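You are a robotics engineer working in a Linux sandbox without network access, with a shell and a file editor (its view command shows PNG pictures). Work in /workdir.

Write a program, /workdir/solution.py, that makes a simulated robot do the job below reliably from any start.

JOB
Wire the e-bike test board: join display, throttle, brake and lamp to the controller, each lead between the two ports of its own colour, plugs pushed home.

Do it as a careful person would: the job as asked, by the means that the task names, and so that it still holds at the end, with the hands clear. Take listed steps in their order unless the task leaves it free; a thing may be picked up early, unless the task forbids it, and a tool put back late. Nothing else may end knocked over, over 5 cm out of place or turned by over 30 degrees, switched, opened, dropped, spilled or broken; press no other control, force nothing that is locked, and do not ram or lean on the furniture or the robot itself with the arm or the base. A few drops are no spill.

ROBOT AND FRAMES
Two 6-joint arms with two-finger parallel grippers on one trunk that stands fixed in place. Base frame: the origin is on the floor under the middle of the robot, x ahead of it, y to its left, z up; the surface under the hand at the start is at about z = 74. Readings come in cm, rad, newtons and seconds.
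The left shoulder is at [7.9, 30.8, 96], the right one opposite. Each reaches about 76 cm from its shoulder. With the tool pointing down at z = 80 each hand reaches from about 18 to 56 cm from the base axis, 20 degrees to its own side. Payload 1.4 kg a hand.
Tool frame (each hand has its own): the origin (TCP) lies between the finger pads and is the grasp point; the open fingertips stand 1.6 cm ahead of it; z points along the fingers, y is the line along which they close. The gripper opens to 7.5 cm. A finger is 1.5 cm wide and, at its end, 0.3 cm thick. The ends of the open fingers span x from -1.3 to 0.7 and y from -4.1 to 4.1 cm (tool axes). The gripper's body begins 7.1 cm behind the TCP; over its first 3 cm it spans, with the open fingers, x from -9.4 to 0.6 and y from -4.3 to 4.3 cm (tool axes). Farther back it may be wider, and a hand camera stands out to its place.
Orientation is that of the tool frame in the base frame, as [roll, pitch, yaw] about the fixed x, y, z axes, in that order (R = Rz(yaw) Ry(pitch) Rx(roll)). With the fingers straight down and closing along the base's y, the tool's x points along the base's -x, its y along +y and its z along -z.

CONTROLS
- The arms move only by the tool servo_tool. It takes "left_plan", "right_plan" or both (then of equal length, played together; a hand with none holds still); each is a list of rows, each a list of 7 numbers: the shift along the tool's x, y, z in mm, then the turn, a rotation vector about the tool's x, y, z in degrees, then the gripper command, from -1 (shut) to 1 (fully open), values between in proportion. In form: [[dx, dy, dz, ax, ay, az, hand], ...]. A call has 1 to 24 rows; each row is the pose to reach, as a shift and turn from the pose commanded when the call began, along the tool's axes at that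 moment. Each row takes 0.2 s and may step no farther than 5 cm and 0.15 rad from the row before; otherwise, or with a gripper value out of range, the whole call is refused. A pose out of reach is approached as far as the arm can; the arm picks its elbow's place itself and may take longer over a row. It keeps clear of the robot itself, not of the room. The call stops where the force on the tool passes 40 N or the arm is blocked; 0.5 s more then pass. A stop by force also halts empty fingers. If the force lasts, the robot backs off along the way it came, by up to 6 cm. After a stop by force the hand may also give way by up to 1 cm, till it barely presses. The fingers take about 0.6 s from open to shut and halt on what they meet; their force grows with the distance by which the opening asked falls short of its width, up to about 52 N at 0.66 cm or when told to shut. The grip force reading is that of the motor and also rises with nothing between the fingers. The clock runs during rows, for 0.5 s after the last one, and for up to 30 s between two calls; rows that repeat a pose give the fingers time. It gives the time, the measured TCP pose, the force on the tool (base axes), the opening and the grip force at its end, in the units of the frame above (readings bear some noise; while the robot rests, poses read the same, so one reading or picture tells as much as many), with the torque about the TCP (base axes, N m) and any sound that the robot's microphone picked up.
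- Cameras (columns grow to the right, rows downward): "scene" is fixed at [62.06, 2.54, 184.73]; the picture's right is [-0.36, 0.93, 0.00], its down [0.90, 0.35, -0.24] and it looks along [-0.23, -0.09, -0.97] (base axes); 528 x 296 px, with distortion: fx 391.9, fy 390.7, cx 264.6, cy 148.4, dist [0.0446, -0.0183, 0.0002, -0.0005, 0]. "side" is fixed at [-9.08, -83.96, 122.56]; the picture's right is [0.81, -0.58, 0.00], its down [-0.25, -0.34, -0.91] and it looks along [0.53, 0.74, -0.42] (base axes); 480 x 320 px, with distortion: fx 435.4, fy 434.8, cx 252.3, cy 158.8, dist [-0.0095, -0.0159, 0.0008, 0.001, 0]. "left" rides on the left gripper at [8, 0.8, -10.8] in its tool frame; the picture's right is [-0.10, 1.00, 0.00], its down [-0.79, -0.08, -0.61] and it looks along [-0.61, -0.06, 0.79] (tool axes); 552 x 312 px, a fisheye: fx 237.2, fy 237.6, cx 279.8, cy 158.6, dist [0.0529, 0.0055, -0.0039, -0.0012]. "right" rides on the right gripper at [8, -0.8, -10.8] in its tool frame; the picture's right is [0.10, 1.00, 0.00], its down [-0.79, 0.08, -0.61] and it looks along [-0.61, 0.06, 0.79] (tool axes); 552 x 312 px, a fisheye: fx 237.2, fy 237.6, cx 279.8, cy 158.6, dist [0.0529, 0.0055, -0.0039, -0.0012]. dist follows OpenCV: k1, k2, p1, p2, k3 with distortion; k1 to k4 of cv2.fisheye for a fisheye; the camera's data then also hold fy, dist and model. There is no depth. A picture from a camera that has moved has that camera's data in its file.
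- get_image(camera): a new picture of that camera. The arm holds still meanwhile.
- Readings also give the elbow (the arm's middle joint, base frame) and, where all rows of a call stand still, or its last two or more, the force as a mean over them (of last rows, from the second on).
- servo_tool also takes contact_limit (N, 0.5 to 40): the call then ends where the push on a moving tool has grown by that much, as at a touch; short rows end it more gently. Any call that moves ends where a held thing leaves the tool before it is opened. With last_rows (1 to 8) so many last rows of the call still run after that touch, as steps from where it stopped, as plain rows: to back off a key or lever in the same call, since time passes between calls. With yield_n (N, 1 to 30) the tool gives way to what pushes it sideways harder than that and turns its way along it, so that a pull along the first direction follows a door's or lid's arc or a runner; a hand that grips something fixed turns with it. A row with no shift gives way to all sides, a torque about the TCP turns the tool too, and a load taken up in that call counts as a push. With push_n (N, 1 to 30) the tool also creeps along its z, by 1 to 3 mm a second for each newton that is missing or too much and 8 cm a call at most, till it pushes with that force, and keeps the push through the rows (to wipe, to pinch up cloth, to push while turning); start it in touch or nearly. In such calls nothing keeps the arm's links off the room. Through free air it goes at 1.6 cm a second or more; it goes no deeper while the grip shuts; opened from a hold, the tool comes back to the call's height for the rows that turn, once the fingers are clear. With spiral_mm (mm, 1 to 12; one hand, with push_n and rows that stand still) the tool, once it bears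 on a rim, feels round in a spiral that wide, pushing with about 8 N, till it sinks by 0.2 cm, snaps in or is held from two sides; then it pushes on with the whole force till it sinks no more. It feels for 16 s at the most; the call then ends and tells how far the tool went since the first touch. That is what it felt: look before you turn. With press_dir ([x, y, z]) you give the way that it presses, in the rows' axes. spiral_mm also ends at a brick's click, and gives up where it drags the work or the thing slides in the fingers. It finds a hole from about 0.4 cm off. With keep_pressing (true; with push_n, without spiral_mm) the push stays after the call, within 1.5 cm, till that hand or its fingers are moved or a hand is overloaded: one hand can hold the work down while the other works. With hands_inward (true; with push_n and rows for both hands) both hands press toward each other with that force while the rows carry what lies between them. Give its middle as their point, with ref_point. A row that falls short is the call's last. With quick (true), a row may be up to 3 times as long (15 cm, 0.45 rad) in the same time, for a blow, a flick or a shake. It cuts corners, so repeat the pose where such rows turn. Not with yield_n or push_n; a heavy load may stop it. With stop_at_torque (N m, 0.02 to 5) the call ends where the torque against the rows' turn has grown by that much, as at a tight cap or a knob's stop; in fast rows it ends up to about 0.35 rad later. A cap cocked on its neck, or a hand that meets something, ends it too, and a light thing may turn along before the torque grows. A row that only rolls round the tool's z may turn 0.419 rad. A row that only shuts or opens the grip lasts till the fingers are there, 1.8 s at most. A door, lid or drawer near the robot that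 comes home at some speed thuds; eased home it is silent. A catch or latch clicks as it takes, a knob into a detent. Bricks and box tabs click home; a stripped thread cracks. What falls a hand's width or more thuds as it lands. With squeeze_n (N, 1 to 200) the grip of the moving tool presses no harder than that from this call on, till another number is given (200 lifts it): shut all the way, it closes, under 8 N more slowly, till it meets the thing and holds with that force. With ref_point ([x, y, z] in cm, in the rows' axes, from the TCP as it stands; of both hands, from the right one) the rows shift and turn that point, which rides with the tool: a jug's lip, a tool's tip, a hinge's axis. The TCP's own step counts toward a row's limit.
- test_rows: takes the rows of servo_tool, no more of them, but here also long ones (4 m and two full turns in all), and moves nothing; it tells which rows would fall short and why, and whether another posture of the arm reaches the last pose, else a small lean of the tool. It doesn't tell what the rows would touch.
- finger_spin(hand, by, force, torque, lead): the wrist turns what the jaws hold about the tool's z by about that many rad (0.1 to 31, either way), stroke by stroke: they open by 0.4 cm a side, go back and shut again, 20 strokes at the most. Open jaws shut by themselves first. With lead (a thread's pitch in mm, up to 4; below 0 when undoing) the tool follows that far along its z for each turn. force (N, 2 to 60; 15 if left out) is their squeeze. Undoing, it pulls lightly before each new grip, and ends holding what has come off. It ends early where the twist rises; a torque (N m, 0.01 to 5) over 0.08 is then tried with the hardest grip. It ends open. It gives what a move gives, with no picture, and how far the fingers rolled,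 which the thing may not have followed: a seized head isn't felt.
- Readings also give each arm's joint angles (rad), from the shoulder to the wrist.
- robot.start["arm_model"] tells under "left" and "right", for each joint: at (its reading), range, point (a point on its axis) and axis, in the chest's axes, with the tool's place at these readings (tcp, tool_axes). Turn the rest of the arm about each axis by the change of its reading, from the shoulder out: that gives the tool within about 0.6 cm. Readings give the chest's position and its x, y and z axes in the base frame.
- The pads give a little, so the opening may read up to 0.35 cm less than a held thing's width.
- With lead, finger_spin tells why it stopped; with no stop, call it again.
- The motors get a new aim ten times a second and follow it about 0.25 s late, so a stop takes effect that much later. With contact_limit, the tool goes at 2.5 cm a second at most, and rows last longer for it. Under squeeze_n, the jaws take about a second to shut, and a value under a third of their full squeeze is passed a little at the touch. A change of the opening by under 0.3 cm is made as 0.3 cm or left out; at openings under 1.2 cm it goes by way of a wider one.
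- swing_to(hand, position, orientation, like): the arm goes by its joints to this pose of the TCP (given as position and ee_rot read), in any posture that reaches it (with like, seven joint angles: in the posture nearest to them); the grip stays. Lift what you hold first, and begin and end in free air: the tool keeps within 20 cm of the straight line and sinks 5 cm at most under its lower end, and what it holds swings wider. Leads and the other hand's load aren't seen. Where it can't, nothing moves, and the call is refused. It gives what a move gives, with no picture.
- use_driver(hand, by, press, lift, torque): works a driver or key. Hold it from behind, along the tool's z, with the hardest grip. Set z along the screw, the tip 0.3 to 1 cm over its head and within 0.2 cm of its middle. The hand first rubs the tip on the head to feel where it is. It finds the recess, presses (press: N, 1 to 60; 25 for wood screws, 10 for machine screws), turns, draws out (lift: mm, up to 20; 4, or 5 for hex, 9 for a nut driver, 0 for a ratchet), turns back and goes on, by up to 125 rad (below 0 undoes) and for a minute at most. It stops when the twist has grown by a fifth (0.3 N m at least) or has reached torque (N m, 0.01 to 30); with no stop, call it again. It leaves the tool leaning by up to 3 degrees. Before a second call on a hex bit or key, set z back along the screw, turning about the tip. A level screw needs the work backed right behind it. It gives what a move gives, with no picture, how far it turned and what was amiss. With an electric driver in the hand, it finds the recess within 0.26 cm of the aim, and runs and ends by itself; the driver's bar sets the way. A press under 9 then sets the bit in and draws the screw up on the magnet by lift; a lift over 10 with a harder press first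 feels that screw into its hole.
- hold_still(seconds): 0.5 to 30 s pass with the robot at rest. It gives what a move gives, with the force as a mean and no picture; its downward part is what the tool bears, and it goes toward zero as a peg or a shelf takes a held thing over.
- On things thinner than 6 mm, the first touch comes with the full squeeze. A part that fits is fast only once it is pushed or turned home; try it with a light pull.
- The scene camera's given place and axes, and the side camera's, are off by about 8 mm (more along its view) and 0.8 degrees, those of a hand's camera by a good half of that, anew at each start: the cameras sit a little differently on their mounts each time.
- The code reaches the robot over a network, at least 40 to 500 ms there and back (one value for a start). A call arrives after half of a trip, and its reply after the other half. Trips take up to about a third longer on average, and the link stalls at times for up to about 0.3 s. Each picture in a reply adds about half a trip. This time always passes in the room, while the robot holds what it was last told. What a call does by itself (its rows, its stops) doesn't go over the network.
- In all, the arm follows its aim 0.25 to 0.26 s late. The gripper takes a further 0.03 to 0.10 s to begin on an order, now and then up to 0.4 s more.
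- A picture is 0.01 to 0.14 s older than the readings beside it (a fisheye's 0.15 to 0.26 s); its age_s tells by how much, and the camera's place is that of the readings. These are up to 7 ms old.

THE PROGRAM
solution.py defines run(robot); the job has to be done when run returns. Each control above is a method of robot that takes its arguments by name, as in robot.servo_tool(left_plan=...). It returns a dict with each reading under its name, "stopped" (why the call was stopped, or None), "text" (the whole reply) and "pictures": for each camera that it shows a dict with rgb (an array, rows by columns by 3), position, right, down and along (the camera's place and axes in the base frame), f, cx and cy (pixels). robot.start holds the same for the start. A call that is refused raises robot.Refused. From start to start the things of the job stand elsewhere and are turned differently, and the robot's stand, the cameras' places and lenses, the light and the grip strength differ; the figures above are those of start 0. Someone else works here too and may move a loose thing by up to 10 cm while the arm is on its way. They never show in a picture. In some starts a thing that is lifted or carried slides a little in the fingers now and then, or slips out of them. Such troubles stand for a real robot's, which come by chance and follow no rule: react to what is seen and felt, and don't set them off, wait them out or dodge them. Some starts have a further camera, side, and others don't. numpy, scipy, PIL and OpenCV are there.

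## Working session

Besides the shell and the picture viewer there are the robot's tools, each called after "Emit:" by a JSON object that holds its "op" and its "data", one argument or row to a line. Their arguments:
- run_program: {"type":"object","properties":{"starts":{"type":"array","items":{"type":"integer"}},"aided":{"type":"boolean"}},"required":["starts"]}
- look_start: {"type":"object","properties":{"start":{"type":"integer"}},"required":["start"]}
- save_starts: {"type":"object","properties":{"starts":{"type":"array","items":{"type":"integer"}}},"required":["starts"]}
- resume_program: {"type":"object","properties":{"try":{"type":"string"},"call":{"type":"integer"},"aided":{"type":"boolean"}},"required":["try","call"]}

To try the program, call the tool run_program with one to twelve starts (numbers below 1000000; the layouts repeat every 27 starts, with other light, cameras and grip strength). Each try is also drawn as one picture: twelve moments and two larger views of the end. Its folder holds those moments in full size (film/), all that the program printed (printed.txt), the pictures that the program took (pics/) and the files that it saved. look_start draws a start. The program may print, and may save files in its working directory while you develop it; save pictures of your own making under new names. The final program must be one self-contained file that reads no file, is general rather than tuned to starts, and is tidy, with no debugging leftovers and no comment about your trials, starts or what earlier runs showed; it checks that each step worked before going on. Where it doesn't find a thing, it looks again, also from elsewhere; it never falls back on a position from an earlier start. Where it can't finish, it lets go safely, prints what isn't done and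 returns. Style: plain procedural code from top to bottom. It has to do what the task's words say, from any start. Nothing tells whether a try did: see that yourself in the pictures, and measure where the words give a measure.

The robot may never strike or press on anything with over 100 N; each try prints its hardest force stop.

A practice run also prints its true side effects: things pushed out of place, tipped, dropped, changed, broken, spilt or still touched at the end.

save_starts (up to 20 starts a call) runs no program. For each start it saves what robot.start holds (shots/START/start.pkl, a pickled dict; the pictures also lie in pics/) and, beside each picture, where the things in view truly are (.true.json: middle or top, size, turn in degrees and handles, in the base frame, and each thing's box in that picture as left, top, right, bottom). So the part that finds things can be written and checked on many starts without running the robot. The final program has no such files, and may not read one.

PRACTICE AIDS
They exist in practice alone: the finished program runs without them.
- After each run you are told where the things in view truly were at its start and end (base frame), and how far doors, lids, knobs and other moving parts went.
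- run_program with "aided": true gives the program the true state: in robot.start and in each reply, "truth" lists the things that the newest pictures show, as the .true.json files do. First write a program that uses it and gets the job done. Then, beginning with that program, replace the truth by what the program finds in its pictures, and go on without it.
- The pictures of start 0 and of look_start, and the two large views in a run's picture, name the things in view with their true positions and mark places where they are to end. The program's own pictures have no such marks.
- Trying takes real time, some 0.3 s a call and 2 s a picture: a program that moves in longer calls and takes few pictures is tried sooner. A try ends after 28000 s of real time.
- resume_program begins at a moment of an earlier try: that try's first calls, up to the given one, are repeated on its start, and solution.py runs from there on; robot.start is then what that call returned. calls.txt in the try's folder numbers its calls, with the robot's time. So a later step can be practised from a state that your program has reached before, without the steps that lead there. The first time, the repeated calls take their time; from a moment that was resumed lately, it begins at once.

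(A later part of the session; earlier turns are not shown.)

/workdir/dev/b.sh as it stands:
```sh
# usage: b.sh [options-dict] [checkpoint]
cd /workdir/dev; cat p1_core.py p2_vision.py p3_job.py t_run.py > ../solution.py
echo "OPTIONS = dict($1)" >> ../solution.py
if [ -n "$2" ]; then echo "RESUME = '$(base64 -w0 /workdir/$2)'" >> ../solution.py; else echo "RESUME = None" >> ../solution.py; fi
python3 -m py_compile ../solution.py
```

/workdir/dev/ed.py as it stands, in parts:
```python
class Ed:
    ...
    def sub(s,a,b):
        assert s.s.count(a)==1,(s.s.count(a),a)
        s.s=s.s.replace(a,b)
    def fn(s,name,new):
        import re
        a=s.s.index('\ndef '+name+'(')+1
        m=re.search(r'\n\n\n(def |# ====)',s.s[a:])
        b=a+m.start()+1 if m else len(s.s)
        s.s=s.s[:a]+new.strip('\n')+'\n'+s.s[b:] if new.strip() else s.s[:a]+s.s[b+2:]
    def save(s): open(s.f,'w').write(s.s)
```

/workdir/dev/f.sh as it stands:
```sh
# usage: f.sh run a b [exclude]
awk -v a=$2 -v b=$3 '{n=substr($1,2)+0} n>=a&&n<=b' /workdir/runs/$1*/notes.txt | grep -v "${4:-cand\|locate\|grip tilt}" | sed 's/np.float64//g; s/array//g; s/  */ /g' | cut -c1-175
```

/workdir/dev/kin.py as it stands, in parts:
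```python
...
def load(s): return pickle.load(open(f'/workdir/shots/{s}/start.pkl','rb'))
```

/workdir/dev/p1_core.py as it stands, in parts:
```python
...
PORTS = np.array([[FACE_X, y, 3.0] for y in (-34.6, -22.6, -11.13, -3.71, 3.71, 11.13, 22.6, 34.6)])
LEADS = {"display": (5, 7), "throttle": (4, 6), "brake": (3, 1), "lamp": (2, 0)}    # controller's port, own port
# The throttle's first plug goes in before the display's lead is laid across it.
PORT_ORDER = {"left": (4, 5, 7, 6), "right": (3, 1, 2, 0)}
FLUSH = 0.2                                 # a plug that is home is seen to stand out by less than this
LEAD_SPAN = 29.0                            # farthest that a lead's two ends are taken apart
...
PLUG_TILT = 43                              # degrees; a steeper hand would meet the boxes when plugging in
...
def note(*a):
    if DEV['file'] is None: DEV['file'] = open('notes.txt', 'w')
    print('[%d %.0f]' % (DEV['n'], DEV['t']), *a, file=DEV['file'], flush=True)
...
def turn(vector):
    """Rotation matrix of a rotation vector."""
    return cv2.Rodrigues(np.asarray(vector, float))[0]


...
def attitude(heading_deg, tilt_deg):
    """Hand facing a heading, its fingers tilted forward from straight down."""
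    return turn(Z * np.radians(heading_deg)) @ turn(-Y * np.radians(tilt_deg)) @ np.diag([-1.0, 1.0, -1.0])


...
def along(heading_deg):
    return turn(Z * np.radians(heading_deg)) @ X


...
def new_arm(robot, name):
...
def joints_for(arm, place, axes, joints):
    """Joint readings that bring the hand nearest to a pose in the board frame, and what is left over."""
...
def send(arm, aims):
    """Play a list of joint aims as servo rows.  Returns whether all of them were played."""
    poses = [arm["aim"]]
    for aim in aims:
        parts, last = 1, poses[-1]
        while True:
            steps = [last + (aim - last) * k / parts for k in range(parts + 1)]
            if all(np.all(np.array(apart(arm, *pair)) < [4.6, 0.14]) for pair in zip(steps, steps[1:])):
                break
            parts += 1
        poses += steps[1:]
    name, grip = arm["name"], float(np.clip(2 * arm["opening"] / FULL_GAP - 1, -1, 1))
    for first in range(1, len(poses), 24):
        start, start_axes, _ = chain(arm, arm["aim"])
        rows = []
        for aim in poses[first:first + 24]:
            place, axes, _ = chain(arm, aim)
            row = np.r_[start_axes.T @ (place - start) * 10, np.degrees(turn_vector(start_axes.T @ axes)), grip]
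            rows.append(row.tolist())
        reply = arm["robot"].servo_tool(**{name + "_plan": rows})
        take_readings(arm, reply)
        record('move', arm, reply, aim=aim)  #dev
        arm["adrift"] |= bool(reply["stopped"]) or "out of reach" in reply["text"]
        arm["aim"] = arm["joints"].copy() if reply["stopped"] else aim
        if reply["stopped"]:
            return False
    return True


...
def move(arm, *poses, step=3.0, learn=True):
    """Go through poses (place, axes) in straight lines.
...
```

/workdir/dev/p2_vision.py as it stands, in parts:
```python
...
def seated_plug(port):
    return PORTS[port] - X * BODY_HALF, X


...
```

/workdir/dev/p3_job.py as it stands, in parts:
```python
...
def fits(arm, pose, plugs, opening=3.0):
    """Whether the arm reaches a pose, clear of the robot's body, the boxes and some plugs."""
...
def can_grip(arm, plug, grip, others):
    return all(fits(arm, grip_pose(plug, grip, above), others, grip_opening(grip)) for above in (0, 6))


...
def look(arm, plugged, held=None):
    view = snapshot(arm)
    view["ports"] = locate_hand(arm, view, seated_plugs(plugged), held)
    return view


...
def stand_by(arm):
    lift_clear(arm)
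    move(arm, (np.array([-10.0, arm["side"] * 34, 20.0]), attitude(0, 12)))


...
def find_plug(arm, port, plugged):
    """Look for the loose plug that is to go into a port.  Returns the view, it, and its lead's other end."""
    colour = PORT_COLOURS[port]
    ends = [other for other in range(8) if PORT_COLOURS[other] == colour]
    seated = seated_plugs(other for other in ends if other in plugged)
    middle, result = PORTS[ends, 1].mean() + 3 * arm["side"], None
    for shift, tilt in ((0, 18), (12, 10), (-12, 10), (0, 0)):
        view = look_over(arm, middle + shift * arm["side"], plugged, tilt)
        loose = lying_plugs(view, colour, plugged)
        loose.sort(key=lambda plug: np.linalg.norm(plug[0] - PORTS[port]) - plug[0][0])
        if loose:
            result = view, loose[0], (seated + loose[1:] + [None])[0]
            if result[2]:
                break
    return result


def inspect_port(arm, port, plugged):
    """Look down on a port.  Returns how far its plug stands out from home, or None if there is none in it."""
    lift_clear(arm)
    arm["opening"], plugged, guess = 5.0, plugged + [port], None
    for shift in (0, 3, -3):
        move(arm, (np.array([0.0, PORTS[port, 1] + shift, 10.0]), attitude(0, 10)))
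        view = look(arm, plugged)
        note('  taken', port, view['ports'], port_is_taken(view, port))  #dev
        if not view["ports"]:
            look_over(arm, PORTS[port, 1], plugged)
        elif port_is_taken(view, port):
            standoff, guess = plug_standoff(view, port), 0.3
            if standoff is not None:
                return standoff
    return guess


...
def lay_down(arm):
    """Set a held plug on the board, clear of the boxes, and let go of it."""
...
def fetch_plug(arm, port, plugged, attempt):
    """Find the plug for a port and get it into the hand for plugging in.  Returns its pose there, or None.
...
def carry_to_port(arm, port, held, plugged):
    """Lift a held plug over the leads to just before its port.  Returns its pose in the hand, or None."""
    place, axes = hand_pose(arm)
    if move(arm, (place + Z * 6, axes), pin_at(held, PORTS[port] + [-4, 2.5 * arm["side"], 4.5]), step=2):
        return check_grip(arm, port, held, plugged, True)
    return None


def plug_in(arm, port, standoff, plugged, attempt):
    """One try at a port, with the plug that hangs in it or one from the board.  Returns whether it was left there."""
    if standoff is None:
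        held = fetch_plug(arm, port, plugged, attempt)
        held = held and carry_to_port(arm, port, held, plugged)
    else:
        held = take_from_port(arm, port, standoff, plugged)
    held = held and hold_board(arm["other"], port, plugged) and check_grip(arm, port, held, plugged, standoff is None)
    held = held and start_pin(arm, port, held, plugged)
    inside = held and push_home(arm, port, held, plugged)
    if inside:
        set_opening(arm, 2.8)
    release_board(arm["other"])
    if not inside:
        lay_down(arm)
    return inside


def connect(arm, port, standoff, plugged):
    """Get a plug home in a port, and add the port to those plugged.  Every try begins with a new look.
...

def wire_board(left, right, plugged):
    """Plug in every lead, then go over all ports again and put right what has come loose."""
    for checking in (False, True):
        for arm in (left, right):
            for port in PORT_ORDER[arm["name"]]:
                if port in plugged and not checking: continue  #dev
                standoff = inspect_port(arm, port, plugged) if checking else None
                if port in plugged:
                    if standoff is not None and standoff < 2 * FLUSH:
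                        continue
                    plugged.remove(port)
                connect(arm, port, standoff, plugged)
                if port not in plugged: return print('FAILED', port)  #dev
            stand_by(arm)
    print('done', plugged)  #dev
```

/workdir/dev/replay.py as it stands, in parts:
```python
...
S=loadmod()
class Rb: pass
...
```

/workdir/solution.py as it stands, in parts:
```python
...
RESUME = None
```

View /workdir/v/a.png

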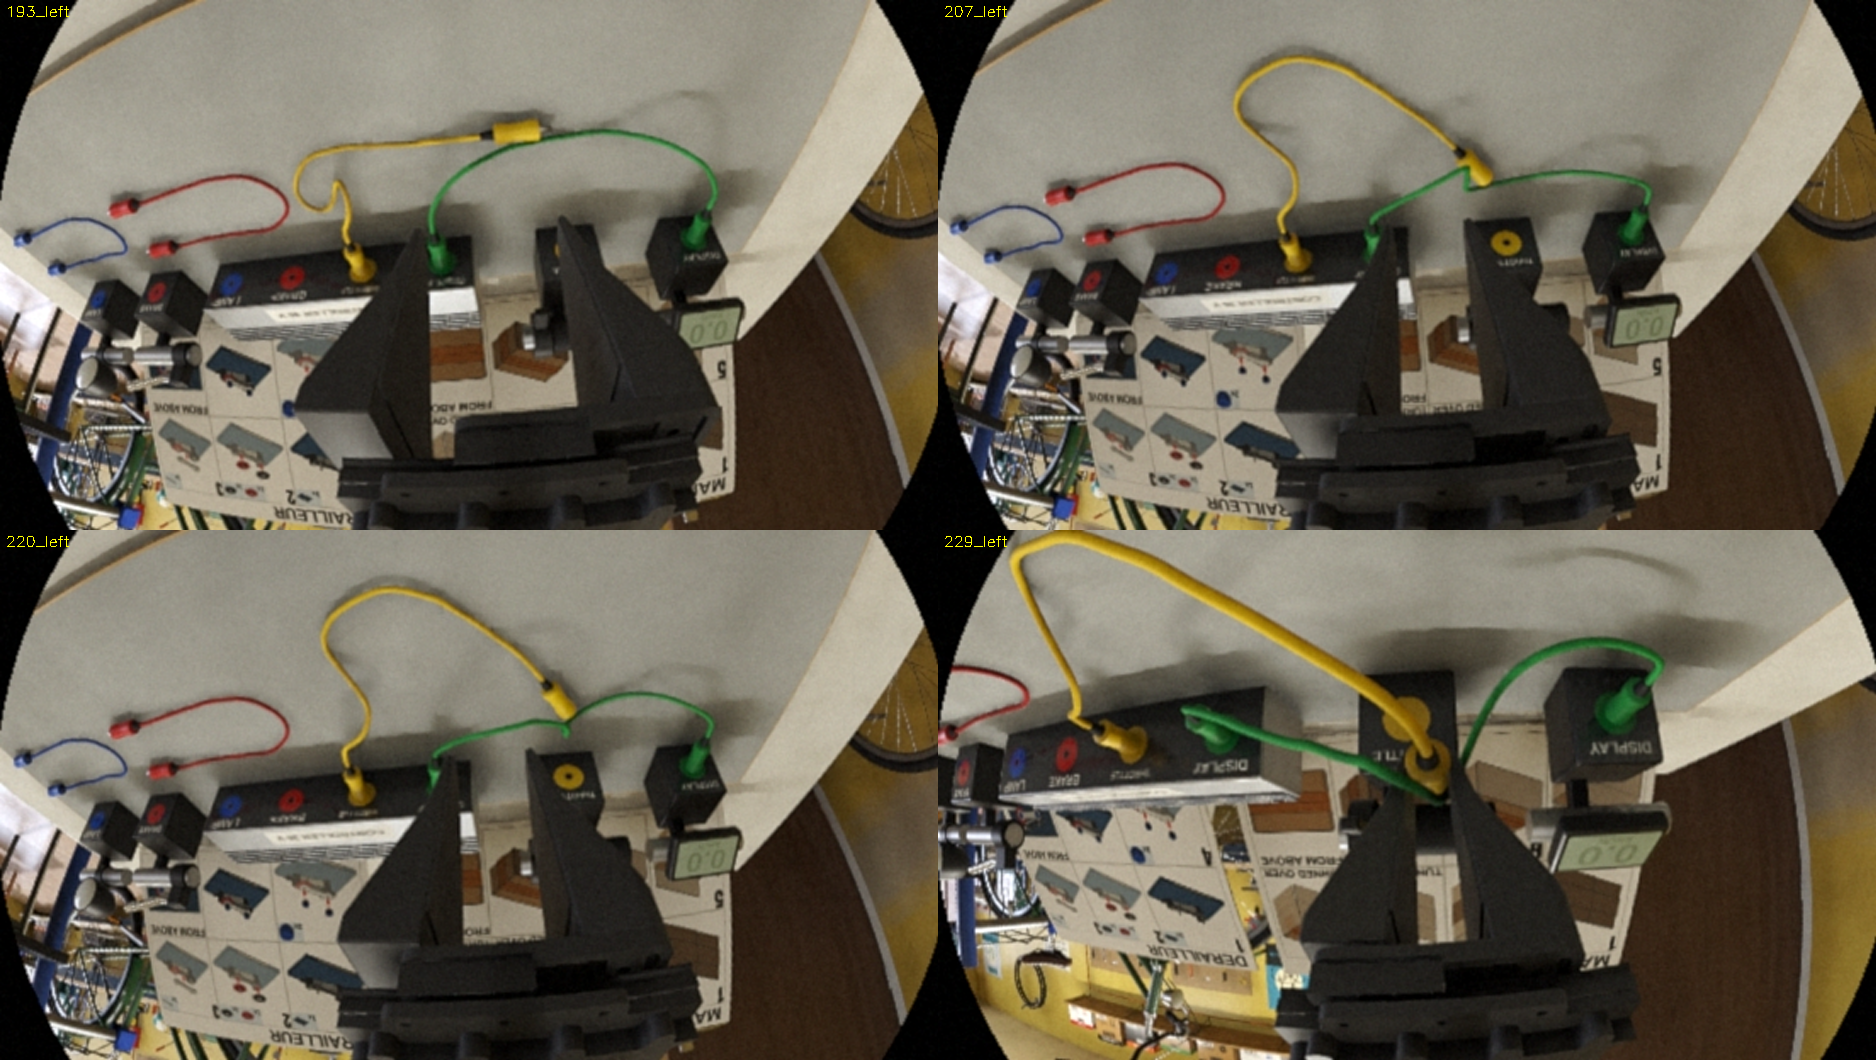

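```bash
cd /workdir/dev; ls ../shots | wc -l; cat reach2.py | head -40; cat replay.py | head -40
```

```text
27
import sys,json,glob; from e2 import *
from kin import load
class Rb: pass
def board(s):
    T={}
    for f in glob.glob(f'../shots/{s}/pics/*.true.json'):
        for x in json.load(open(f))['things']:
            if 'plug' in x['name']: T[tuple(x['centre'])]=x
    pl=np.array(list(T)); d=pl[pl[:,1]>pl[:,1].mean()].mean(0)-pl[pl[:,1]<pl[:,1].mean()].mean(0); yaw=np.degrees(np.arctan2(-d[0],d[1]))
    RB=turn(Z*np.radians(yaw)); return pl.mean(0)*[1,1,0]-RB@[.75,0,0],yaw
if __name__=='__main__':
  for s in range(27):
    rb=Rb();rb.start=load(s);B,yaw=board(s);RB=turn(Z*np.radians(yaw));A={n:new_arm(rb,n) for n in ('left','right')}
    def mg(a,u,v,z,yw,rolls=(0,)):
        best=-99
        for r in rolls:
            q,e=solve(a,B+RB@[u,v,z],RB@attitude(yw,37,r),np.array([0,.7,1.7,.4,1.57,0]))
            m=np.degrees(min((q-a['limits'][0]).min(),(a['limits'][1]-q).min(),q[2]-.35)) if e<.05 else -e*3
            best=max(best,m)
        return int(best)
    o=f'{s:2d} {B[0]:.0f} {B[1]:3.0f} {yaw:2.0f}'
    for sg,own,oth in ((1,'left','right'),(-1,'right','left')):
        o+=' | '+'yr'[sg<0]
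        for n in (own,oth):
            a=A[n];o+=f' {n[0]}:'+str([mg(a,u,sg*18.4,76.3,sg*90) for u in (4,-2.5)]+[mg(a,7,sg*v,78.5,0) for v in (3.7,22.6)])
    a=A['left'];o+=' roll '+str([mg(a,4,18.4,76.3,90,(r,)) for r in (-15,15)])+str([mg(a,7,3.7,78.5,0,(r,)) for r in (-20,20)])
    print(o.replace(', ',','))
import sys,os,json,glob,pickle,importlib.util,cv2,numpy as np
def loadmod():
    import types
    src=open('/workdir/dev/p1_core.py').read()+open('/workdir/dev/p2_vision.py').read()
    if os.path.exists('/workdir/dev/p3_job.py'): src+=open('/workdir/dev/p3_job.py').read()
    m=types.ModuleType('S');exec(compile(src,'S','exec'),m.__dict__);m.DEV['file']=sys.stdout;return m
S=loadmod()
class Rb: pass
def pics(run):
    st,log,B=pickle.load(open(run+'/log.pkl','rb'));rb=Rb();rb.start=st
    files=sorted(f for f in glob.glob(run+'/pics/*.png') if not os.path.basename(f).startswith('000'))
    files.sort(key=lambda f:int(os.path.basename(f).split('_')[0]))
    P=[e for e in log if e['kind']=='pic'];out={}
    for e,f in zip(P,files[-len(P):]): out[e['n']]=(e,f)
    return rb,out,B
def getview(rb,item,m=None):
    m=m or S
    e,f=item;c=json.load(open(f[:-4]+'.json'));c['rgb']=cv2.imread(f)[:,:,::-1]
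    a=dict(rb.start[e['hand']]) if 'left' in rb.start else m.new_arm(rb,e['hand']);a.update({k:(v if v.ndim else v.item()) for k,v in e['state'].items()})
    v=m.make_view(c);m.aim_view(v,a);return a,v
```

```bash
cd /workdir/dev; cat > reach3.py <<'EOF'
import json, glob, pickle
from replay import *
from kin import load
globals().update({k: v for k, v in S.__dict__.items() if not k.startswith('__')})
def board(s):
    T={}
    for f in glob.glob(f'../shots/{s}/pics/*.true.json'):
        for x in json.load(open(f))['things']:
            if 'plug' in x['name']: T[tuple(x['centre'])]=x
    pl=np.array(list(T)); d=pl[pl[:,1]>pl[:,1].mean()].mean(0)-pl[pl[:,1]<pl[:,1].mean()].mean(0); yaw=np.arctan2(-d[0],d[1])
    return pl.mean(0)*[1,1,0]-turn(Z*yaw)@[.75,0,0],yaw,len(pl)
def arms(s):
    rb=Rb();rb.start=load(s);B,yaw,n=board(s);A={n:new_arm(rb,n) for n in ('left','right')}
    for a in A.values(): a['errors'][:4]=B[0],B[1],75.2,yaw
    return A,B,yaw
def elbow(a,pose):
    j,m=joints_for(a,*pose,a['zero']); return '%.1f'%j[2] if m<.05 else 'XXX'
if __name__=='__main__':
  for s in range(27):
    A,B,yaw=arms(s); o=f'{s:2d} {B[0]:.0f} {B[1]:3.0f} {np.degrees(yaw):2.0f}'
    for n,ports in (('left',(4,5,7)),('right',(3,2,0))):
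        a=A[n];o+=' | '
        for p in ports:
            y=PORTS[p,1]
            o+=' %d:'%p+','.join(elbow(a,(np.array([x,y+dy*a['side'],z]),attitude(0,t))) for x,dy,z,t in ((0,0,10,10),(0,3,9,20),(1,2,9,25)))
    a=A['left']; o+=' aside '+''.join(str(int(can_grip(a,(np.array([x,18,.75]),along(h)),(PLUG_TILT,0),[seated_plug(4),seated_plug(5)]))) for x,h in ((-8,45),(-8,60),(-8,75),(-7,60),(-9,70)))
    print(o)
EOF
python3 reach3.py
```

```text
 0 42 -10 -1 |  4:0.4,1.2,1.2 5:1.1,1.5,1.5 7:1.7,2.0,2.0 |  3:1.6,1.9,1.9 2:1.7,2.0,2.1 0:1.7,1.8,1.9 aside 10000
 1 46   0 -0 |  4:1.0,1.5,1.5 5:1.3,1.7,1.7 7:1.6,1.8,1.9 |  3:1.0,1.4,1.5 2:1.3,1.7,1.7 0:1.6,1.8,1.9 aside 11011
 2 44  -4  2 |  4:0.9,1.4,1.4 5:1.3,1.7,1.7 7:1.8,2.0,2.0 |  3:1.3,1.7,1.7 2:1.5,1.8,1.9 0:1.6,1.8,1.9 aside 11010
 3 45  -5 -0 |  4:0.6,1.3,1.3 5:1.1,1.5,1.6 7:1.6,1.9,1.9 |  3:1.3,1.6,1.7 2:1.5,1.8,1.8 0:1.6,1.8,1.8 aside 11010
 4 47  -1  0 |  4:0.8,1.3,1.4 5:1.2,1.6,1.6 7:1.5,1.7,1.8 |  3:0.9,1.4,1.4 2:1.2,1.6,1.6 0:1.5,1.7,1.8 aside 11011
 5 39 -10  0 |  4:0.9,1.4,1.4 5:1.4,1.7,1.7 7:1.9,2.2,2.2 |  3:1.8,2.0,2.1 2:1.9,2.1,2.2 0:1.8,1.9,2.0 aside 00000
 6 48   5  1 |  4:1.1,1.5,1.6 5:1.4,1.7,1.7 7:1.4,1.7,1.8 |  3:XXX,1.1,1.2 2:1.0,1.4,1.5 0:1.5,1.7,1.8 aside 11111
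 7 43  -5  0 |  4:1.0,1.4,1.5 5:1.4,1.7,1.7 7:1.8,2.0,2.1 |  3:1.4,1.8,1.8 2:1.6,1.9,2.0 0:1.7,1.9,2.0 aside 11010
 8 43  -9  1 |  4:0.6,1.2,1.2 5:1.2,1.6,1.6 7:1.8,2.0,2.1 |  3:1.6,1.9,1.9 2:1.7,2.0,2.0 0:1.6,1.8,1.9 aside 10000
 9 44   6 -1 |  4:1.4,1.7,1.8 5:1.6,1.9,1.9 7:1.6,1.8,1.9 |  3:0.8,1.3,1.4 2:1.3,1.6,1.7 0:1.7,2.0,2.0 aside 11111
10 47  -6 -2 |  4:XXX,1.2,1.2 5:1.0,1.4,1.5 7:1.5,1.7,1.8 |  3:1.2,1.6,1.6 2:1.4,1.8,1.8 0:1.5,1.7,1.8 aside 11010
11 40  -5 -0 |  4:1.1,1.5,1.6 5:1.5,1.8,1.8 7:1.9,2.1,2.2 |  3:1.6,1.9,1.9 2:1.8,2.0,2.1 0:1.8,2.0,2.1 aside 10000
12 39  -0 -1 |  4:1.4,1.8,1.8 5:1.7,2.0,2.0 7:1.9,2.1,2.2 |  3:1.5,1.8,1.8 2:1.7,2.0,2.0 0:2.0,2.1,2.2 aside 01010
13 45  -0  1 |  4:1.1,1.5,1.5 5:1.4,1.7,1.8 7:1.7,1.9,2.0 |  3:1.1,1.5,1.5 2:1.4,1.7,1.7 0:1.6,1.8,1.9 aside 11010
14 43   5 -0 |  4:1.4,1.7,1.8 5:1.6,1.9,1.9 7:1.7,1.9,1.9 |  3:0.9,1.4,1.4 2:1.3,1.7,1.7 0:1.7,2.0,2.0 aside 11111
15 39  -9 -1 |  4:0.9,1.4,1.4 5:1.3,1.7,1.7 7:1.9,2.1,2.2 |  3:1.7,2.0,2.0 2:1.9,2.1,2.2 0:1.8,2.0,2.0 aside 10000
16 42   0  1 |  4:1.3,1.7,1.7 5:1.6,1.9,1.9 7:1.8,2.0,2.1 |  3:1.3,1.6,1.7 2:1.5,1.9,1.9 0:1.8,2.0,2.0 aside 11010
17 39   6  1 |  4:1.7,1.9,2.0 5:1.8,2.1,2.1 7:1.9,2.1,2.1 |  3:1.2,1.6,1.6 2:1.5,1.8,1.9 0:1.9,2.1,2.2 aside 01010
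18 38 -10 -2 |  4:0.9,1.4,1.4 5:1.4,1.7,1.7 7:1.9,2.1,2.2 |  3:1.8,2.1,2.1 2:1.9,2.2,2.2 0:1.9,2.0,2.1 aside 00000
19 45  -5 -0 |  4:0.7,1.3,1.3 5:1.2,1.6,1.6 7:1.6,1.9,1.9 |  3:1.3,1.6,1.7 2:1.5,1.8,1.8 0:1.5,1.8,1.8 aside 11010
20 39  -0  1 |  4:1.5,1.8,1.8 5:1.7,2.0,2.0 7:2.0,2.2,2.2 |  3:1.5,1.8,1.8 2:1.7,2.0,2.0 0:1.9,2.1,2.2 aside 01010
21 38   1  3 |  4:1.6,1.9,1.9 5:1.8,2.1,2.1 7:2.0,2.2,2.3 |  3:1.4,1.8,1.8 2:1.7,2.0,2.0 0:1.9,2.1,2.2 aside 00010
22 42  -9 -0 |  4:0.6,1.2,1.2 5:1.2,1.6,1.6 7:1.8,2.0,2.1 |  3:1.6,1.9,1.9 2:1.7,2.0,2.1 0:1.7,1.8,1.9 aside 10000
23 40   5 -1 |  4:1.6,1.9,1.9 5:1.8,2.0,2.1 7:1.8,2.0,2.1 |  3:1.2,1.6,1.6 2:1.5,1.8,1.9 0:1.9,2.1,2.2 aside 11011
24 41   5  2 |  4:1.5,1.8,1.9 5:1.7,2.0,2.0 7:1.8,2.0,2.1 |  3:1.0,1.5,1.5 2:1.4,1.7,1.8 0:1.8,2.0,2.1 aside 11011
25 42   5 -5 |  4:1.4,1.8,1.8 5:1.6,1.9,1.9 7:1.6,1.8,1.8 |  3:1.1,1.5,1.5 2:1.4,1.8,1.8 0:1.9,2.2,2.2 aside 11111
26 42   5 -1 |  4:1.5,1.8,1.8 5:1.6,1.9,2.0 7:1.7,1.9,2.0 |  3:1.0,1.5,1.5 2:1.4,1.7,1.8 0:1.8,2.0,2.1 aside 11111
```

```bash
cd /workdir/dev; cat ed.py; cat > _a.py <<'EOF'
from ed import Ed
e = Ed('p1_core.py')
e.sub('''# The throttle's first plug goes in before the display's lead is laid across it.
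PORT_ORDER = {"left": (4, 5, 7, 6), "right": (3, 1, 2, 0)}
''', '''# The leads are finished in the order above.  The display's lead comes to lie across the throttle's, so before that
# one throttle plug goes in and the other is laid ready at its port.
PORT_ORDER = {"left": (6, 5, 7, 4), "right": (3, 1, 2, 0)}
''')
e.sub('''        reply = arm["robot"].servo_tool(**{name + "_plan": rows})
''', '''        try:
            reply = arm["robot"].servo_tool(**{name + "_plan": rows})
        except arm["robot"].Refused:
            note('ROWS REFUSED')  #dev
            return False
''')
e.save()
e = Ed('p3_job.py')
e.sub('loose.sort(key=lambda plug: np.linalg.norm(plug[0] - PORTS[port]) - plug[0][0])',
      'loose.sort(key=lambda plug: abs(plug[0][1] - PORTS[port, 1]) - plug[0][0])')
e.sub('''    for shift in (0, 3, -3):
        move(arm, (np.array([0.0, PORTS[port, 1] + shift, 10.0]), attitude(0, 10)))
        view = look(arm, plugged)
''', '''    for shift, tilt in ((0, 10), (3, 20), (-3, 20), (5, 25)):
        pose = np.array([0.0, PORTS[port, 1] + shift * arm["side"], 10.0]), attitude(0, tilt)
        if not fits(arm, pose, []):
            continue
        move(arm, pose)
        view = look(arm, plugged)
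''')
e.sub('''def plug_in(arm''', '''def lay_ready(arm, port):
    """Lay the plug for a port on the board before it."""
    for attempt in range(3):
        held = fetch_plug(arm, port, [], attempt)
        held = held and carry_to_port(arm, port, held, [])
        lay_down(arm)
        if held:
            return


def plug_in(arm''')
e.fn('wire_board', '''def wire_board(left, right, plugged):
    """Plug in every lead, then go over all ports again and put right what has come loose."""
    if not RESUME:  #dev{1
        lay_ready(left, PORT_ORDER["left"][-1])
    for checking in (False, True):
        for arm in (left, right):
            for port in PORT_ORDER[arm["name"]]:
                if port in plugged and not checking: continue  #dev
                standoff = inspect_port(arm, port, plugged) if checking else None
                if port in plugged:
                    if standoff is not None and standoff < 2 * FLUSH:
                        continue
                    plugged.remove(port)
                connect(arm, port, standoff, plugged)
                if port not in plugged: return print('FAILED', port)  #dev
            stand_by(arm)
    print('done', plugged)  #dev
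''')
e.sub('''    if not RESUME:  #dev{1
        lay_ready(left, PORT_ORDER["left"][-1])
''', '''    lay_ready(left, PORT_ORDER["left"][-1])
''')
e.sub('''    """Lay the plug for a port on the board before it."""
''', '''    """Lay the plug for a port on the board before it."""
    if RESUME: return  #dev
''')
e.save()
EOF
python3 _a.py; sh b.sh "tries=8"; tail -32 p3_job.py
```

```text
class Ed:
    def __init__(s,f): s.f=f; s.s=open(f).read()
    def sub(s,a,b):
        assert s.s.count(a)==1,(s.s.count(a),a)
        s.s=s.s.replace(a,b)
    def fn(s,name,new):
        import re
        a=s.s.index('\ndef '+name+'(')+1
        m=re.search(r'\n\n\n(def |# ====)',s.s[a:])
        b=a+m.start()+1 if m else len(s.s)
        s.s=s.s[:a]+new.strip('\n')+'\n'+s.s[b:] if new.strip() else s.s[:a]+s.s[b+2:]
    def save(s): open(s.f,'w').write(s.s)
            snapped, pushes = False, 0
        elif (snapped and standoff < FLUSH) or (pushes > 1 and standoff < (2 * FLUSH if snapped else FLUSH / 2)):
            plugged.append(port)
            return


def get_ready(left, right):
    for arm in (left, right):
        swing(arm, joints_for(arm, np.array([25, arm["side"] * 38, 97.0]), attitude(0, 10), arm["joints"])[0])
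    for arm in (right, left):
        if not calibrate(arm):
            return False
        stand_by(arm)
    return True


def wire_board(left, right, plugged):
    """Plug in every lead, then go over all ports again and put right what has come loose."""
    lay_ready(left, PORT_ORDER["left"][-1])
    for checking in (False, True):
        for arm in (left, right):
            for port in PORT_ORDER[arm["name"]]:
                if port in plugged and not checking: continue  #dev
                standoff = inspect_port(arm, port, plugged) if checking else None
                if port in plugged:
                    if standoff is not None and standoff < 2 * FLUSH:
                        continue
                    plugged.remove(port)
                connect(arm, port, standoff, plugged)
                if port not in plugged: return print('FAILED', port)  #dev
            stand_by(arm)
    print('done', plugged)  #dev
```

Emit:
{"op": "run_program", "data": {
  "starts": [5,6,10,18,21,25],
  "aided": true
}}

```text
start 5: the program ran to its end; ended at 847 s after 495 calls; force stops 1, the hardest at 40 N; side effects: none; picture: runs/027_start5/film.png
truly, at the start (base frame, cm): green lead middle [39.4, 20.8, 75.5]; green plug middle [42.6, 31.2, 75.9], turned 0.0 degrees; green plug middle [36.1, 31.2, 75.9], turned 0.0 degrees; yellow lead middle [39.5, -1.7, 75.5]; yellow plug middle [42.7, 8.7, 75.9], turned 0.0 degrees; yellow plug middle [36.2, 8.7, 75.9], turned 0.0 degrees; red lead middle [39.7, -17.7, 75.5]; red plug middle [43.0, -28.0, 75.9], turned -180.0 degrees; red plug middle [36.5, -28.0, 75.9], turned -180.0 degrees; blue lead middle [39.8, -40.1, 75.5]; blue plug middle [43.1, -50.5, 75.9], turned -180.0 degrees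; blue plug middle [36.6, -50.5, 75.9], turned -180.0 degrees; e-bike test board middle [38.9, -9.6, 81.9], turned -90.0 degrees; derailleur leaflet middle [68.9, -33.0, 87.3], turned -90.0 degrees
truly, at the end (base frame, cm): green lead middle [39.3, 13.2, 77.7]; green plug middle [45.6, 1.5, 78.2], turned -90.0 degrees; green plug middle [45.4, 24.8, 78.2], turned -88.0 degrees; yellow lead middle [37.0, 3.2, 77.9]; yellow plug middle [45.6, -5.8, 78.2], turned 90.0 degrees; yellow plug middle [45.5, 12.9, 78.1], turned 93.0 degrees; red lead middle [37.9, -21.6, 77.6]; red plug middle [45.7, -13.3, 78.2], turned -89.0 degrees; red plug middle [45.8, -32.1, 78.2], turned 90.0 degrees; blue lead middle [39.5, -32.3, 77.1]; blue plug middle [45.7, -20.7, 78.2], turned -89.0 degrees; blue plug middle [45.9, -44.2, 78.2], turned -88.0 degrees; e-bike test board middle [38.8, -9.6, 81.9], turned -90.0 degrees; derailleur leaflet middle [68.9, -33.0, 87.3], turned -90.0 degrees; carton leaflet middle [68.9, 13.0, 87.3], turned -90.0 degrees
done [6, 5, 7, 4, 3, 1, 2, 0]

start 6: the program ran to its end; ended at 906 s after 631 calls; force stops 1, the hardest at 40 N; side effects: none; picture: runs/027_start6/film.png
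truly, at the start (base frame, cm): green lead middle [47.8, 35.6, 75.5]; green plug middle [50.9, 46.0, 75.9], turned 1.0 degrees; green plug middle [44.4, 45.9, 75.9], turned 1.0 degrees; yellow lead middle [48.1, 13.1, 75.5]; yellow plug middle [51.2, 23.6, 75.9], turned 1.0 degrees; yellow plug middle [44.7, 23.5, 75.9], turned 1.0 degrees; red lead middle [48.4, -2.9, 75.5]; red plug middle [51.8, -13.2, 75.9], turned -179.0 degrees; red plug middle [45.3, -13.3, 75.9], turned -179.0 degrees; blue lead middle [48.7, -25.3, 75.5]; blue plug middle [52.1, -35.7, 75.9], turned -179.0 degrees; blue plug middle [45.6, -35.8, 75.9], turned -179.0 degrees; e-bike test board middle [47.5, 5.1, 81.9], turned -89.0 degrees
truly, at the end (base frame, cm): green lead middle [47.3, 27.7, 77.7]; green plug middle [54.2, 16.3, 78.2], turned -89.0 degrees; green plug middle [53.9, 39.7, 78.2], turned -87.0 degrees; yellow lead middle [45.0, 18.6, 76.5]; yellow plug middle [54.3, 9.0, 78.2], turned -91.0 degrees; yellow plug middle [54.0, 27.7, 78.1], turned -94.0 degrees; red lead middle [48.2, 0.7, 76.0]; red plug middle [54.5, 1.5, 78.2], turned -88.0 degrees; red plug middle [45.6, -12.9, 75.9], turned 172.0 degrees; blue lead middle [48.8, -25.3, 75.5]; blue plug middle [52.2, -35.7, 75.9], turned -179.0 degrees; blue plug middle [45.7, -35.8, 75.9], turned -179.0 degrees; e-bike test board middle [47.5, 5.1, 81.9], turned -89.0 degrees; derailleur leaflet middle [78.9, -18.0, 87.3], turned -90.0 degrees; carton leaflet middle [78.9, 28.0, 87.3], turned -90.0 degrees
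FAILED 3

start 10: the program ran to its end; ended at 590 s after 348 calls; force stops 0; side effects: none; picture: runs/027_start10/film.png
truly, at the start (base frame, cm): green lead middle [48.3, 24.8, 75.5]; green plug middle [51.9, 35.2, 75.9], turned -2.0 degrees; green plug middle [45.4, 35.4, 75.9], turned -2.0 degrees; yellow lead middle [47.6, 2.4, 75.5]; yellow plug middle [51.2, 12.7, 75.9], turned -2.0 degrees; yellow plug middle [44.7, 12.9, 75.9], turned -2.0 degrees; red lead middle [47.1, -13.6, 75.5]; red plug middle [50.0, -24.1, 75.9], turned 178.0 degrees; red plug middle [43.5, -23.9, 75.9], turned 178.0 degrees; blue lead middle [46.4, -36.0, 75.5]; blue plug middle [49.3, -46.6, 75.9], turned 178.0 degrees; blue plug middle [42.8, -46.4, 75.9], turned 178.0 degrees; e-bike test board middle [46.6, -5.6, 81.9], turned -92.0 degrees
truly, at the end (base frame, cm): green lead middle [47.8, 17.2, 77.3]; green plug middle [53.8, 5.3, 78.2], turned -92.0 degrees; green plug middle [54.5, 28.7, 78.2], turned -91.0 degrees; yellow lead middle [45.1, 7.6, 77.8]; yellow plug middle [53.5, -2.1, 78.2], turned 88.0 degrees; yellow plug middle [54.1, 16.7, 78.1], turned 90.0 degrees; red lead middle [46.1, -16.1, 76.4]; red plug middle [53.3, -9.5, 78.2], turned -91.0 degrees; red plug middle [53.5, -27.9, 76.0], turned -176.0 degrees; blue lead middle [46.4, -36.0, 75.5]; blue plug middle [49.3, -46.5, 75.9], turned 178.0 degrees; blue plug middle [42.8, -46.3, 75.9], turned 178.0 degrees; e-bike test board middle [46.6, -5.6, 81.9], turned -92.0 degrees; derailleur leaflet middle [78.9, -28.0, 87.3], turned -90.0 degrees; carton leaflet middle [78.9, 18.0, 87.3], turned -90.0 degrees
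FAILED 1

start 18: the program ran to its end; ended at 499 s after 320 calls; force stops 0; side effects: none; picture: runs/027_start18/film.png
truly, at the start (base frame, cm): green lead middle [40.5, 20.7, 75.5]; green plug middle [44.1, 30.9, 75.9], turned -2.0 degrees; green plug middle [37.6, 31.2, 75.9], turned -2.0 degrees; yellow lead middle [39.5, -1.8, 75.5]; yellow plug middle [43.2, 8.5, 75.9], turned -2.0 degrees; yellow plug middle [36.7, 8.7, 75.9], turned -2.0 degrees; red lead middle [38.8, -17.8, 75.5]; red plug middle [41.6, -28.2, 75.9], turned 178.0 degrees; red plug middle [35.1, -28.0, 75.9], turned 178.0 degrees; blue lead middle [37.9, -40.2, 75.5]; blue plug middle [40.7, -50.7, 75.9], turned 178.0 degrees; blue plug middle [34.2, -50.4, 75.9], turned 178.0 degrees; e-bike test board middle [38.4, -9.7, 81.9], turned -92.0 degrees; derailleur leaflet middle [68.9, -33.0, 87.3], turned -90.0 degrees; carton leaflet middle [68.9, 13.0, 87.3], turned -90.0 degrees
truly, at the end (base frame, cm): green lead middle [35.5, 11.9, 77.0]; green plug middle [32.8, -3.0, 76.0], turned -127.0 degrees; green plug middle [45.2, 25.2, 78.2], turned -91.0 degrees; yellow lead middle [33.1, 5.9, 76.0]; yellow plug middle [38.1, -6.5, 76.0], turned -138.0 degrees; yellow plug middle [44.9, 13.2, 78.1], turned -91.0 degrees; red lead middle [38.0, -17.1, 75.5]; red plug middle [40.9, -27.5, 75.9], turned 178.0 degrees; red plug middle [34.4, -27.4, 75.9], turned 178.0 degrees; blue lead middle [37.3, -39.5, 75.5]; blue plug middle [40.2, -50.0, 75.9], turned 178.0 degrees; blue plug middle [33.7, -49.8, 75.9], turned 178.0 degrees; e-bike test board middle [37.4, -9.1, 81.9], turned -92.0 degrees; carton leaflet middle [68.9, 13.0, 87.3], turned -90.0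 degrees; derailleur leaflet middle [68.9, -33.0, 87.3], turned -90.0 degrees
FAILED 4

start 21: the program ran to its end; ended at 878 s after 501 calls; force stops 1, the hardest at 40 N; side effects: none; picture: runs/027_start21/film.png
truly, at the start (base frame, cm): green lead middle [37.2, 31.6, 75.5]; green plug middle [40.0, 42.2, 75.9], turned 3.0 degrees; green plug middle [33.5, 41.9, 75.9], turned 3.0 degrees; yellow lead middle [38.3, 9.2, 75.5]; yellow plug middle [41.0, 19.7, 75.9], turned 3.0 degrees; yellow plug middle [34.5, 19.4, 75.9], turned 3.0 degrees; red lead middle [39.1, -6.8, 75.5]; red plug middle [42.8, -17.0, 75.9], turned -177.0 degrees; red plug middle [36.3, -17.3, 75.9], turned -177.0 degrees; blue lead middle [40.1, -29.2, 75.5]; blue plug middle [43.8, -39.4, 75.9], turned -177.0 degrees; blue plug middle [37.3, -39.7, 75.9], turned -177.0 degrees; e-bike test board middle [37.9, 1.2, 81.9], turned -87.0 degrees; derailleur leaflet middle [68.9, -23.0, 87.3], turned -90.0 degrees
truly, at the end (base frame, cm): green lead middle [37.6, 23.9, 77.4]; green plug middle [44.2, 12.6, 78.2], turned -88.0 degrees; green plug middle [43.1, 35.9, 78.2], turned -87.0 degrees; yellow lead middle [35.4, 13.9, 77.8]; yellow plug middle [44.6, 5.2, 78.2], turned 93.0 degrees; yellow plug middle [43.6, 23.9, 78.1], turned 96.0 degrees; red lead middle [37.5, -11.0, 77.5]; red plug middle [44.9, -2.2, 78.2], turned -86.0 degrees; red plug middle [45.8, -21.0, 78.2], turned 92.0 degrees; blue lead middle [39.5, -21.6, 77.3]; blue plug middle [45.3, -9.6, 78.2], turned -87.0 degrees; blue plug middle [46.3, -33.0, 78.2], turned -87.0 degrees; e-bike test board middle [37.9, 1.2, 81.9], turned -87.0 degrees; derailleur leaflet middle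 [68.9, -23.0, 87.3], turned -90.0 degrees
done [6, 5, 7, 4, 3, 1, 2, 0]

start 25: the program ran to its end; ended at 408 s after 245 calls; force stops 0; side effects: eb yellow lead a is still touched; eb green lead is still touched; picture: runs/027_start25/film.png
truly, at the start (base frame, cm): green lead middle [45.6, 34.8, 75.5]; green plug middle [49.8, 44.9, 75.9], turned -5.0 degrees; green plug middle [43.3, 45.5, 75.9], turned -5.0 degrees; yellow lead middle [43.7, 12.4, 75.5]; yellow plug middle [47.8, 22.5, 75.9], turned -5.0 degrees; yellow plug middle [41.3, 23.0, 75.9], turned -5.0 degrees; red lead middle [42.3, -3.5, 75.5]; red plug middle [44.6, -14.1, 75.9], turned 175.0 degrees; red plug middle [38.1, -13.6, 75.9], turned 175.0 degrees; blue lead middle [40.3, -25.9, 75.5]; blue plug middle [42.6, -36.5, 75.9], turned 175.0 degrees; blue plug middle [36.2, -36.0, 75.9], turned 175.0 degrees; e-bike test board middle [42.2, 4.5, 81.9], turned -95.0 degrees
truly, at the end (base frame, cm): green lead middle [44.1, 25.4, 77.6]; green plug middle [49.9, 14.9, 78.2], turned -91.0 degrees; green plug middle [52.0, 38.3, 78.2], turned -94.0 degrees; yellow lead middle [40.7, 23.2, 76.5]; yellow plug middle [44.8, 13.2, 76.0], turned 35.0 degrees; yellow plug middle [51.0, 26.3, 78.2], turned 85.0 degrees; red lead middle [42.3, -3.5, 75.5]; red plug middle [44.6, -14.1, 75.9], turned 175.0 degrees; red plug middle [38.1, -13.6, 75.9], turned 175.0 degrees; blue lead middle [40.3, -25.9, 75.5]; blue plug middle [42.6, -36.5, 75.9], turned 175.0 degrees; blue plug middle [36.2, -36.0, 75.9], turned 175.0 degrees; e-bike test board middle [42.2, 4.5, 81.9], turned -95.0 degrees; carton leaflet middle [73.9, 28.0, 87.3], turned -90.0 degrees
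FAILED 4
```

```bash
cd /workdir; cat > dev/s.sh <<'EOF'
# usage: s.sh run_start [from] [to]   short story of a run
awk -v a=${2:-0} -v b=${3:-99999} '{n=substr($1,2)+0} n>=a&&n<=b' /workdir/runs/$1/notes.txt | grep "PUSHED\|in port\|plan\|drag\|NOT\|FELL\|TEXT\|NONE\|REFUSED\|refused\|closed\|take \|PORT" | grep -v "heard: snap'\]" | sed 's/np.float64//g; s/array//g; s/  */ /g; s/ TRUE.*//; s/(the readings.*//; s/; the commanded.*//; s/approached as far as the arm can//; s/tip z.*//' | cut -c1-${4:-125} | awk '{ if ($3=="===") printf "\n"; printf "%s ", $0 } END {print ""}'
EOF
for s in 6 10; do echo "== $s"; sh dev/s.sh 027_start$s | cut -c1-520; done
```

```text
== 6
[26 43] take (43, (-4.0)) [ 4.08 18.43 0.75] [(([ 4.05, 18.44, 0.75]), ([0.01, 1. , 0. ]))] [30 50] closed 1.35 [-0.8 0. 1.31]  
[34 59] === PORT 6 None [39 70] take (43, (-12.0)) [-3.23 18.3 0.75] [(([-3.28, 18.23, 0.75]), ([-0.07, 1. , 0. ]))] [43 77] closed 1.29 [-0.62 -0. 1.26]  [70 115] PUSHED 6 force 15 snapped True inside True [78 130] in port 6 [29. -0.04 29. -0.04 0. 1. ] 
[78 130] === PORT 5 None [82 139] take (43, (0.0)) [ 4.11 40.99 0.75] [(([ 4.09, 41.12, 0.75]), ([0., 1., 0.]))] [86 145] closed 1.35 [-0.69 -0. 1.37]  [122 191] PUSHED 5 force 27 snapped True inside True [130 206] in port 5 [29. -0.04 29. -0.04 0. 1. ] 
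[130 206] === PORT 7 None [134 215] take (43, (0.0)) [-2.78 36.6 0.75] [(([-2.75, 36.64, 0.75]), ([0.22, 0.98, 0. ]))] [138 222] closed 1.29 [-0.71 0. 1.36]  [167 262] PUSHED 7 force 18 snapped True inside True [175 277] in port 7 [29. -0.03 29. -0.03 0. 1. ] 
[175 277] === PORT 4 None [177 281] drag [ 1.59 12.6 0.75] (43, 0) [-1.62 -1.97 0. ] 
[183 295] === PORT 4 None [186 302] plan (0, 0) [-0.5 8.69 0.75] -90 cost -3.2 2 [188 308] take (0, 0) [1.74 8.69 0.75] [(([1.73, 8.7 , 0.75]), ([ 0.08, -1. , 0. ]))] [192 314] closed 1.29 [-0.46 0. 0.77]  [196 323] closed 1.29 [-0.71 -0. 1.31]  [233 370] TEXT ['stopped in row 4 (left hand): the arm was blocked [234 371] PUSHED 4 force 32 snapped False inside True [242 386] in port 4 [21. 0.07 21. 0.07 0. 1. ] 
[242 386] === PORT 4 0.06702888534508045 [264 416] PUSHED 4 force 15 snapped True inside True [272 431] in port 4 [26. -0.02 26. -0.02 0. 1. ] 
[273 435] === PORT 3 None [277 443] take (43, (20.0)) [ 4.16 -18.41 0.75] [(([ 4.1 , -18.5 , 0.75]), ([ 0.04, -1. , 0. ]))] [281 450] closed 1.32 [-0.77 0. 1.25]  [320 498] PUSHED 3 force 32 snapped False inside True [329 514] in port 3 [16. 0.05 16. 0.05 0. 1. ] [331 516] in port 3 [14. -0.02 14. -0.02 0. 1. ] [333 518] in port 3 [17. -0. 15. -0.01 0. 1. ] 
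[333 518] === PORT 3 0.3 [365 556] PUSHED 3 force 32 snapped False inside True [373 571] in port 3 [12. 0.03 12. 0.03 0. 1. ] [377 576] in port 3 [15. 0.12 15. 0.12 0. 1. ] 
[377 576] === PORT 3 0.3 [407 611] TEXT ['stopped in row 5 (right hand): the force on the tool passed its limit at 40 N  [408 612] PUSHED 3 force 32 snapped False inside True [416 627] in port 3 [11. 0.01 11. 0.01 0. 1. ] [418 629] in port 3 [12. 0.05 12. 0.07 0. 1. ] [420 631] in port 3 [15. 0.04 15. 0.04 0. 1. ] 
[420 631] === PORT 3 0.3 [450 667] TEXT ['stopped in row 4 (right hand): the arm was blocked [451 668] PUSHED 3 force 32 snapped False inside True [459 683] in port 3 [15. 0.09 15. 0.09 0. 1. ] [461 685] in port 3 [18. 0.11 18. 0.11 0. 1. ] 
[461 685] === PORT 3 0.10643074183857326 [491 721] TEXT ['stopped in row 4 (right hand): the arm was blocked [492 722] PUSHED 3 force 32 snapped False inside True [500 736] in port 3 [13. -0.01 13. -0.01 0. 1. ] [502 739] in port 3 [18. 0.14 18. 0.15 0. 1. ] 
[502 739] === PORT 3 0.1460807768019814 [532 774] TEXT ['stopped in row 4 (right hand): the arm was blocked [533 775] PUSHED 3 force 32 snapped False inside True [541 790] in port 3 [14. -0.01 14. -0.01 0. 1. ] [543 792] in port 3 [14. 0.01 14. 0.01 0. 1. ] [545 795] in port 3 [16. 0. 16. 0. 0. 1.] 
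[545 795] === PORT 3 0.3 [575 830] TEXT ['stopped in row 4 (right hand): the arm was blocked [576 831] PUSHED 3 force 32 snapped False inside True [584 845] in port 3 [14. -0.01 14. -0.01 0. 1. ] [586 848] in port 3 [14. 0.04 15. 0.05 0. 1. ] [588 850] in port 3 [16. 0.02 16. 0.03 0. 1. ] 
[588 850] === PORT 3 0.3 [618 886] TEXT ['stopped in row 4 (right hand): the arm was blocked [619 887] PUSHED 3 force 32 snapped False inside True [627 901] in port 3 [16. -0.06 16. -0.06 0. 1. ] [629 904] in port 3 [15. -0.02 15. -0.02 0. 1. ] [631 906] in port 3 [16. 0.03 16. 0.03 0. 1. ] 
== 10
[22 41] take (43, (-20.0)) [ 4.12 18.43 0.75] [(([ 4.03, 18.5 , 0.75]), ([0.02, 1. , 0. ]))] [26 48] closed 1.43 [-0.66 0. 1.29]  
[30 58] === PORT 6 None [35 69] take (43, (-24.0)) [-4.4 18.29 0.75] [(([-4.49, 18.4 , 0.75]), ([-0.06, 1. , 0. ]))] [39 76] closed 1.3 [-0.48 0. 1.29]  [68 120] PUSHED 6 force 15 snapped True inside True [76 136] in port 6 [33. -0.02 33. -0.02 0. 1. ] 
[76 136] === PORT 5 None [80 145] take (43, (0.0)) [ 4.15 41.07 0.75] [(([ 4.07, 41.12, 0.75]), ([0., 1., 0.]))] [84 152] closed 1.4 [-0.64 -0. 1.37]  [120 205] PUSHED 5 force 24 snapped True inside True [128 221] in port 5 [30. -0.05 30. -0.05 0. 1. ] 
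[128 221] === PORT 7 None [132 230] take (43, (0.0)) [-2.69 37.03 0.75] [(([-2.72, 37.09, 0.75]), ([0.23, 0.97, 0. ]))] [136 237] closed 1.3 [-0.59 -0. 1.3 ]  [163 278] PUSHED 7 force 15 snapped True inside True [171 295] in port 7 [28. -0.02 28. -0.01 0. 1. ] 
[171 295] === PORT 4 None [173 299] drag [ 0.54 11.98 0.75] (25, 0) [-1.33 -1.82 0. ] 
[178 313] === PORT 4 None [183 326] take (43, (-0.0)) [0.24 7.52 0.75] [(([0.24, 7.45, 0.75]), ([ 0.26, -0.97, 0. ]))] [187 332] closed 1.3 [-0.67 -0. 1.45]  [218 377] PUSHED 4 force 21 snapped True inside True [226 393] in port 4 [33. 0.09 33. 0.09 33. 0.1 ] 
[227 397] === PORT 3 None [231 407] take (43, (-0.0)) [ 4.14 -18.46 0.75] [(([ 4.04, -18.5 , 0.75]), ([ 0.01, -1. , 0. ]))] [235 414] closed 1.4 [-0.71 0. 1.26]  [264 457] PUSHED 3 force 18 snapped True inside True [272 473] in port 3 [33. -0.01 33. -0.01 0. 1. ] 
[272 473] === PORT 1 None [276 482] take (43, (16.0)) [ -4.21 -18.12 0.75] [(([ -4.25, -18.18, 0.75]), ([-0.1, -1. , 0. ]))] [280 489] closed 1.3 [-0.56 0. 1.3 ]  [311 533] TEXT ['stopped in row 4 (right hand): the arm was blocked [312 534] PUSHED 1 force 24 snapped False inside True 
[326 556] === PORT 1 None 
[330 564] === PORT 1 None 
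[333 568] === PORT 1 None 
[336 573] === PORT 1 None 
[339 577] === PORT 1 None 
[342 581] === PORT 1 None 
[345 586] === PORT 1 None 
```

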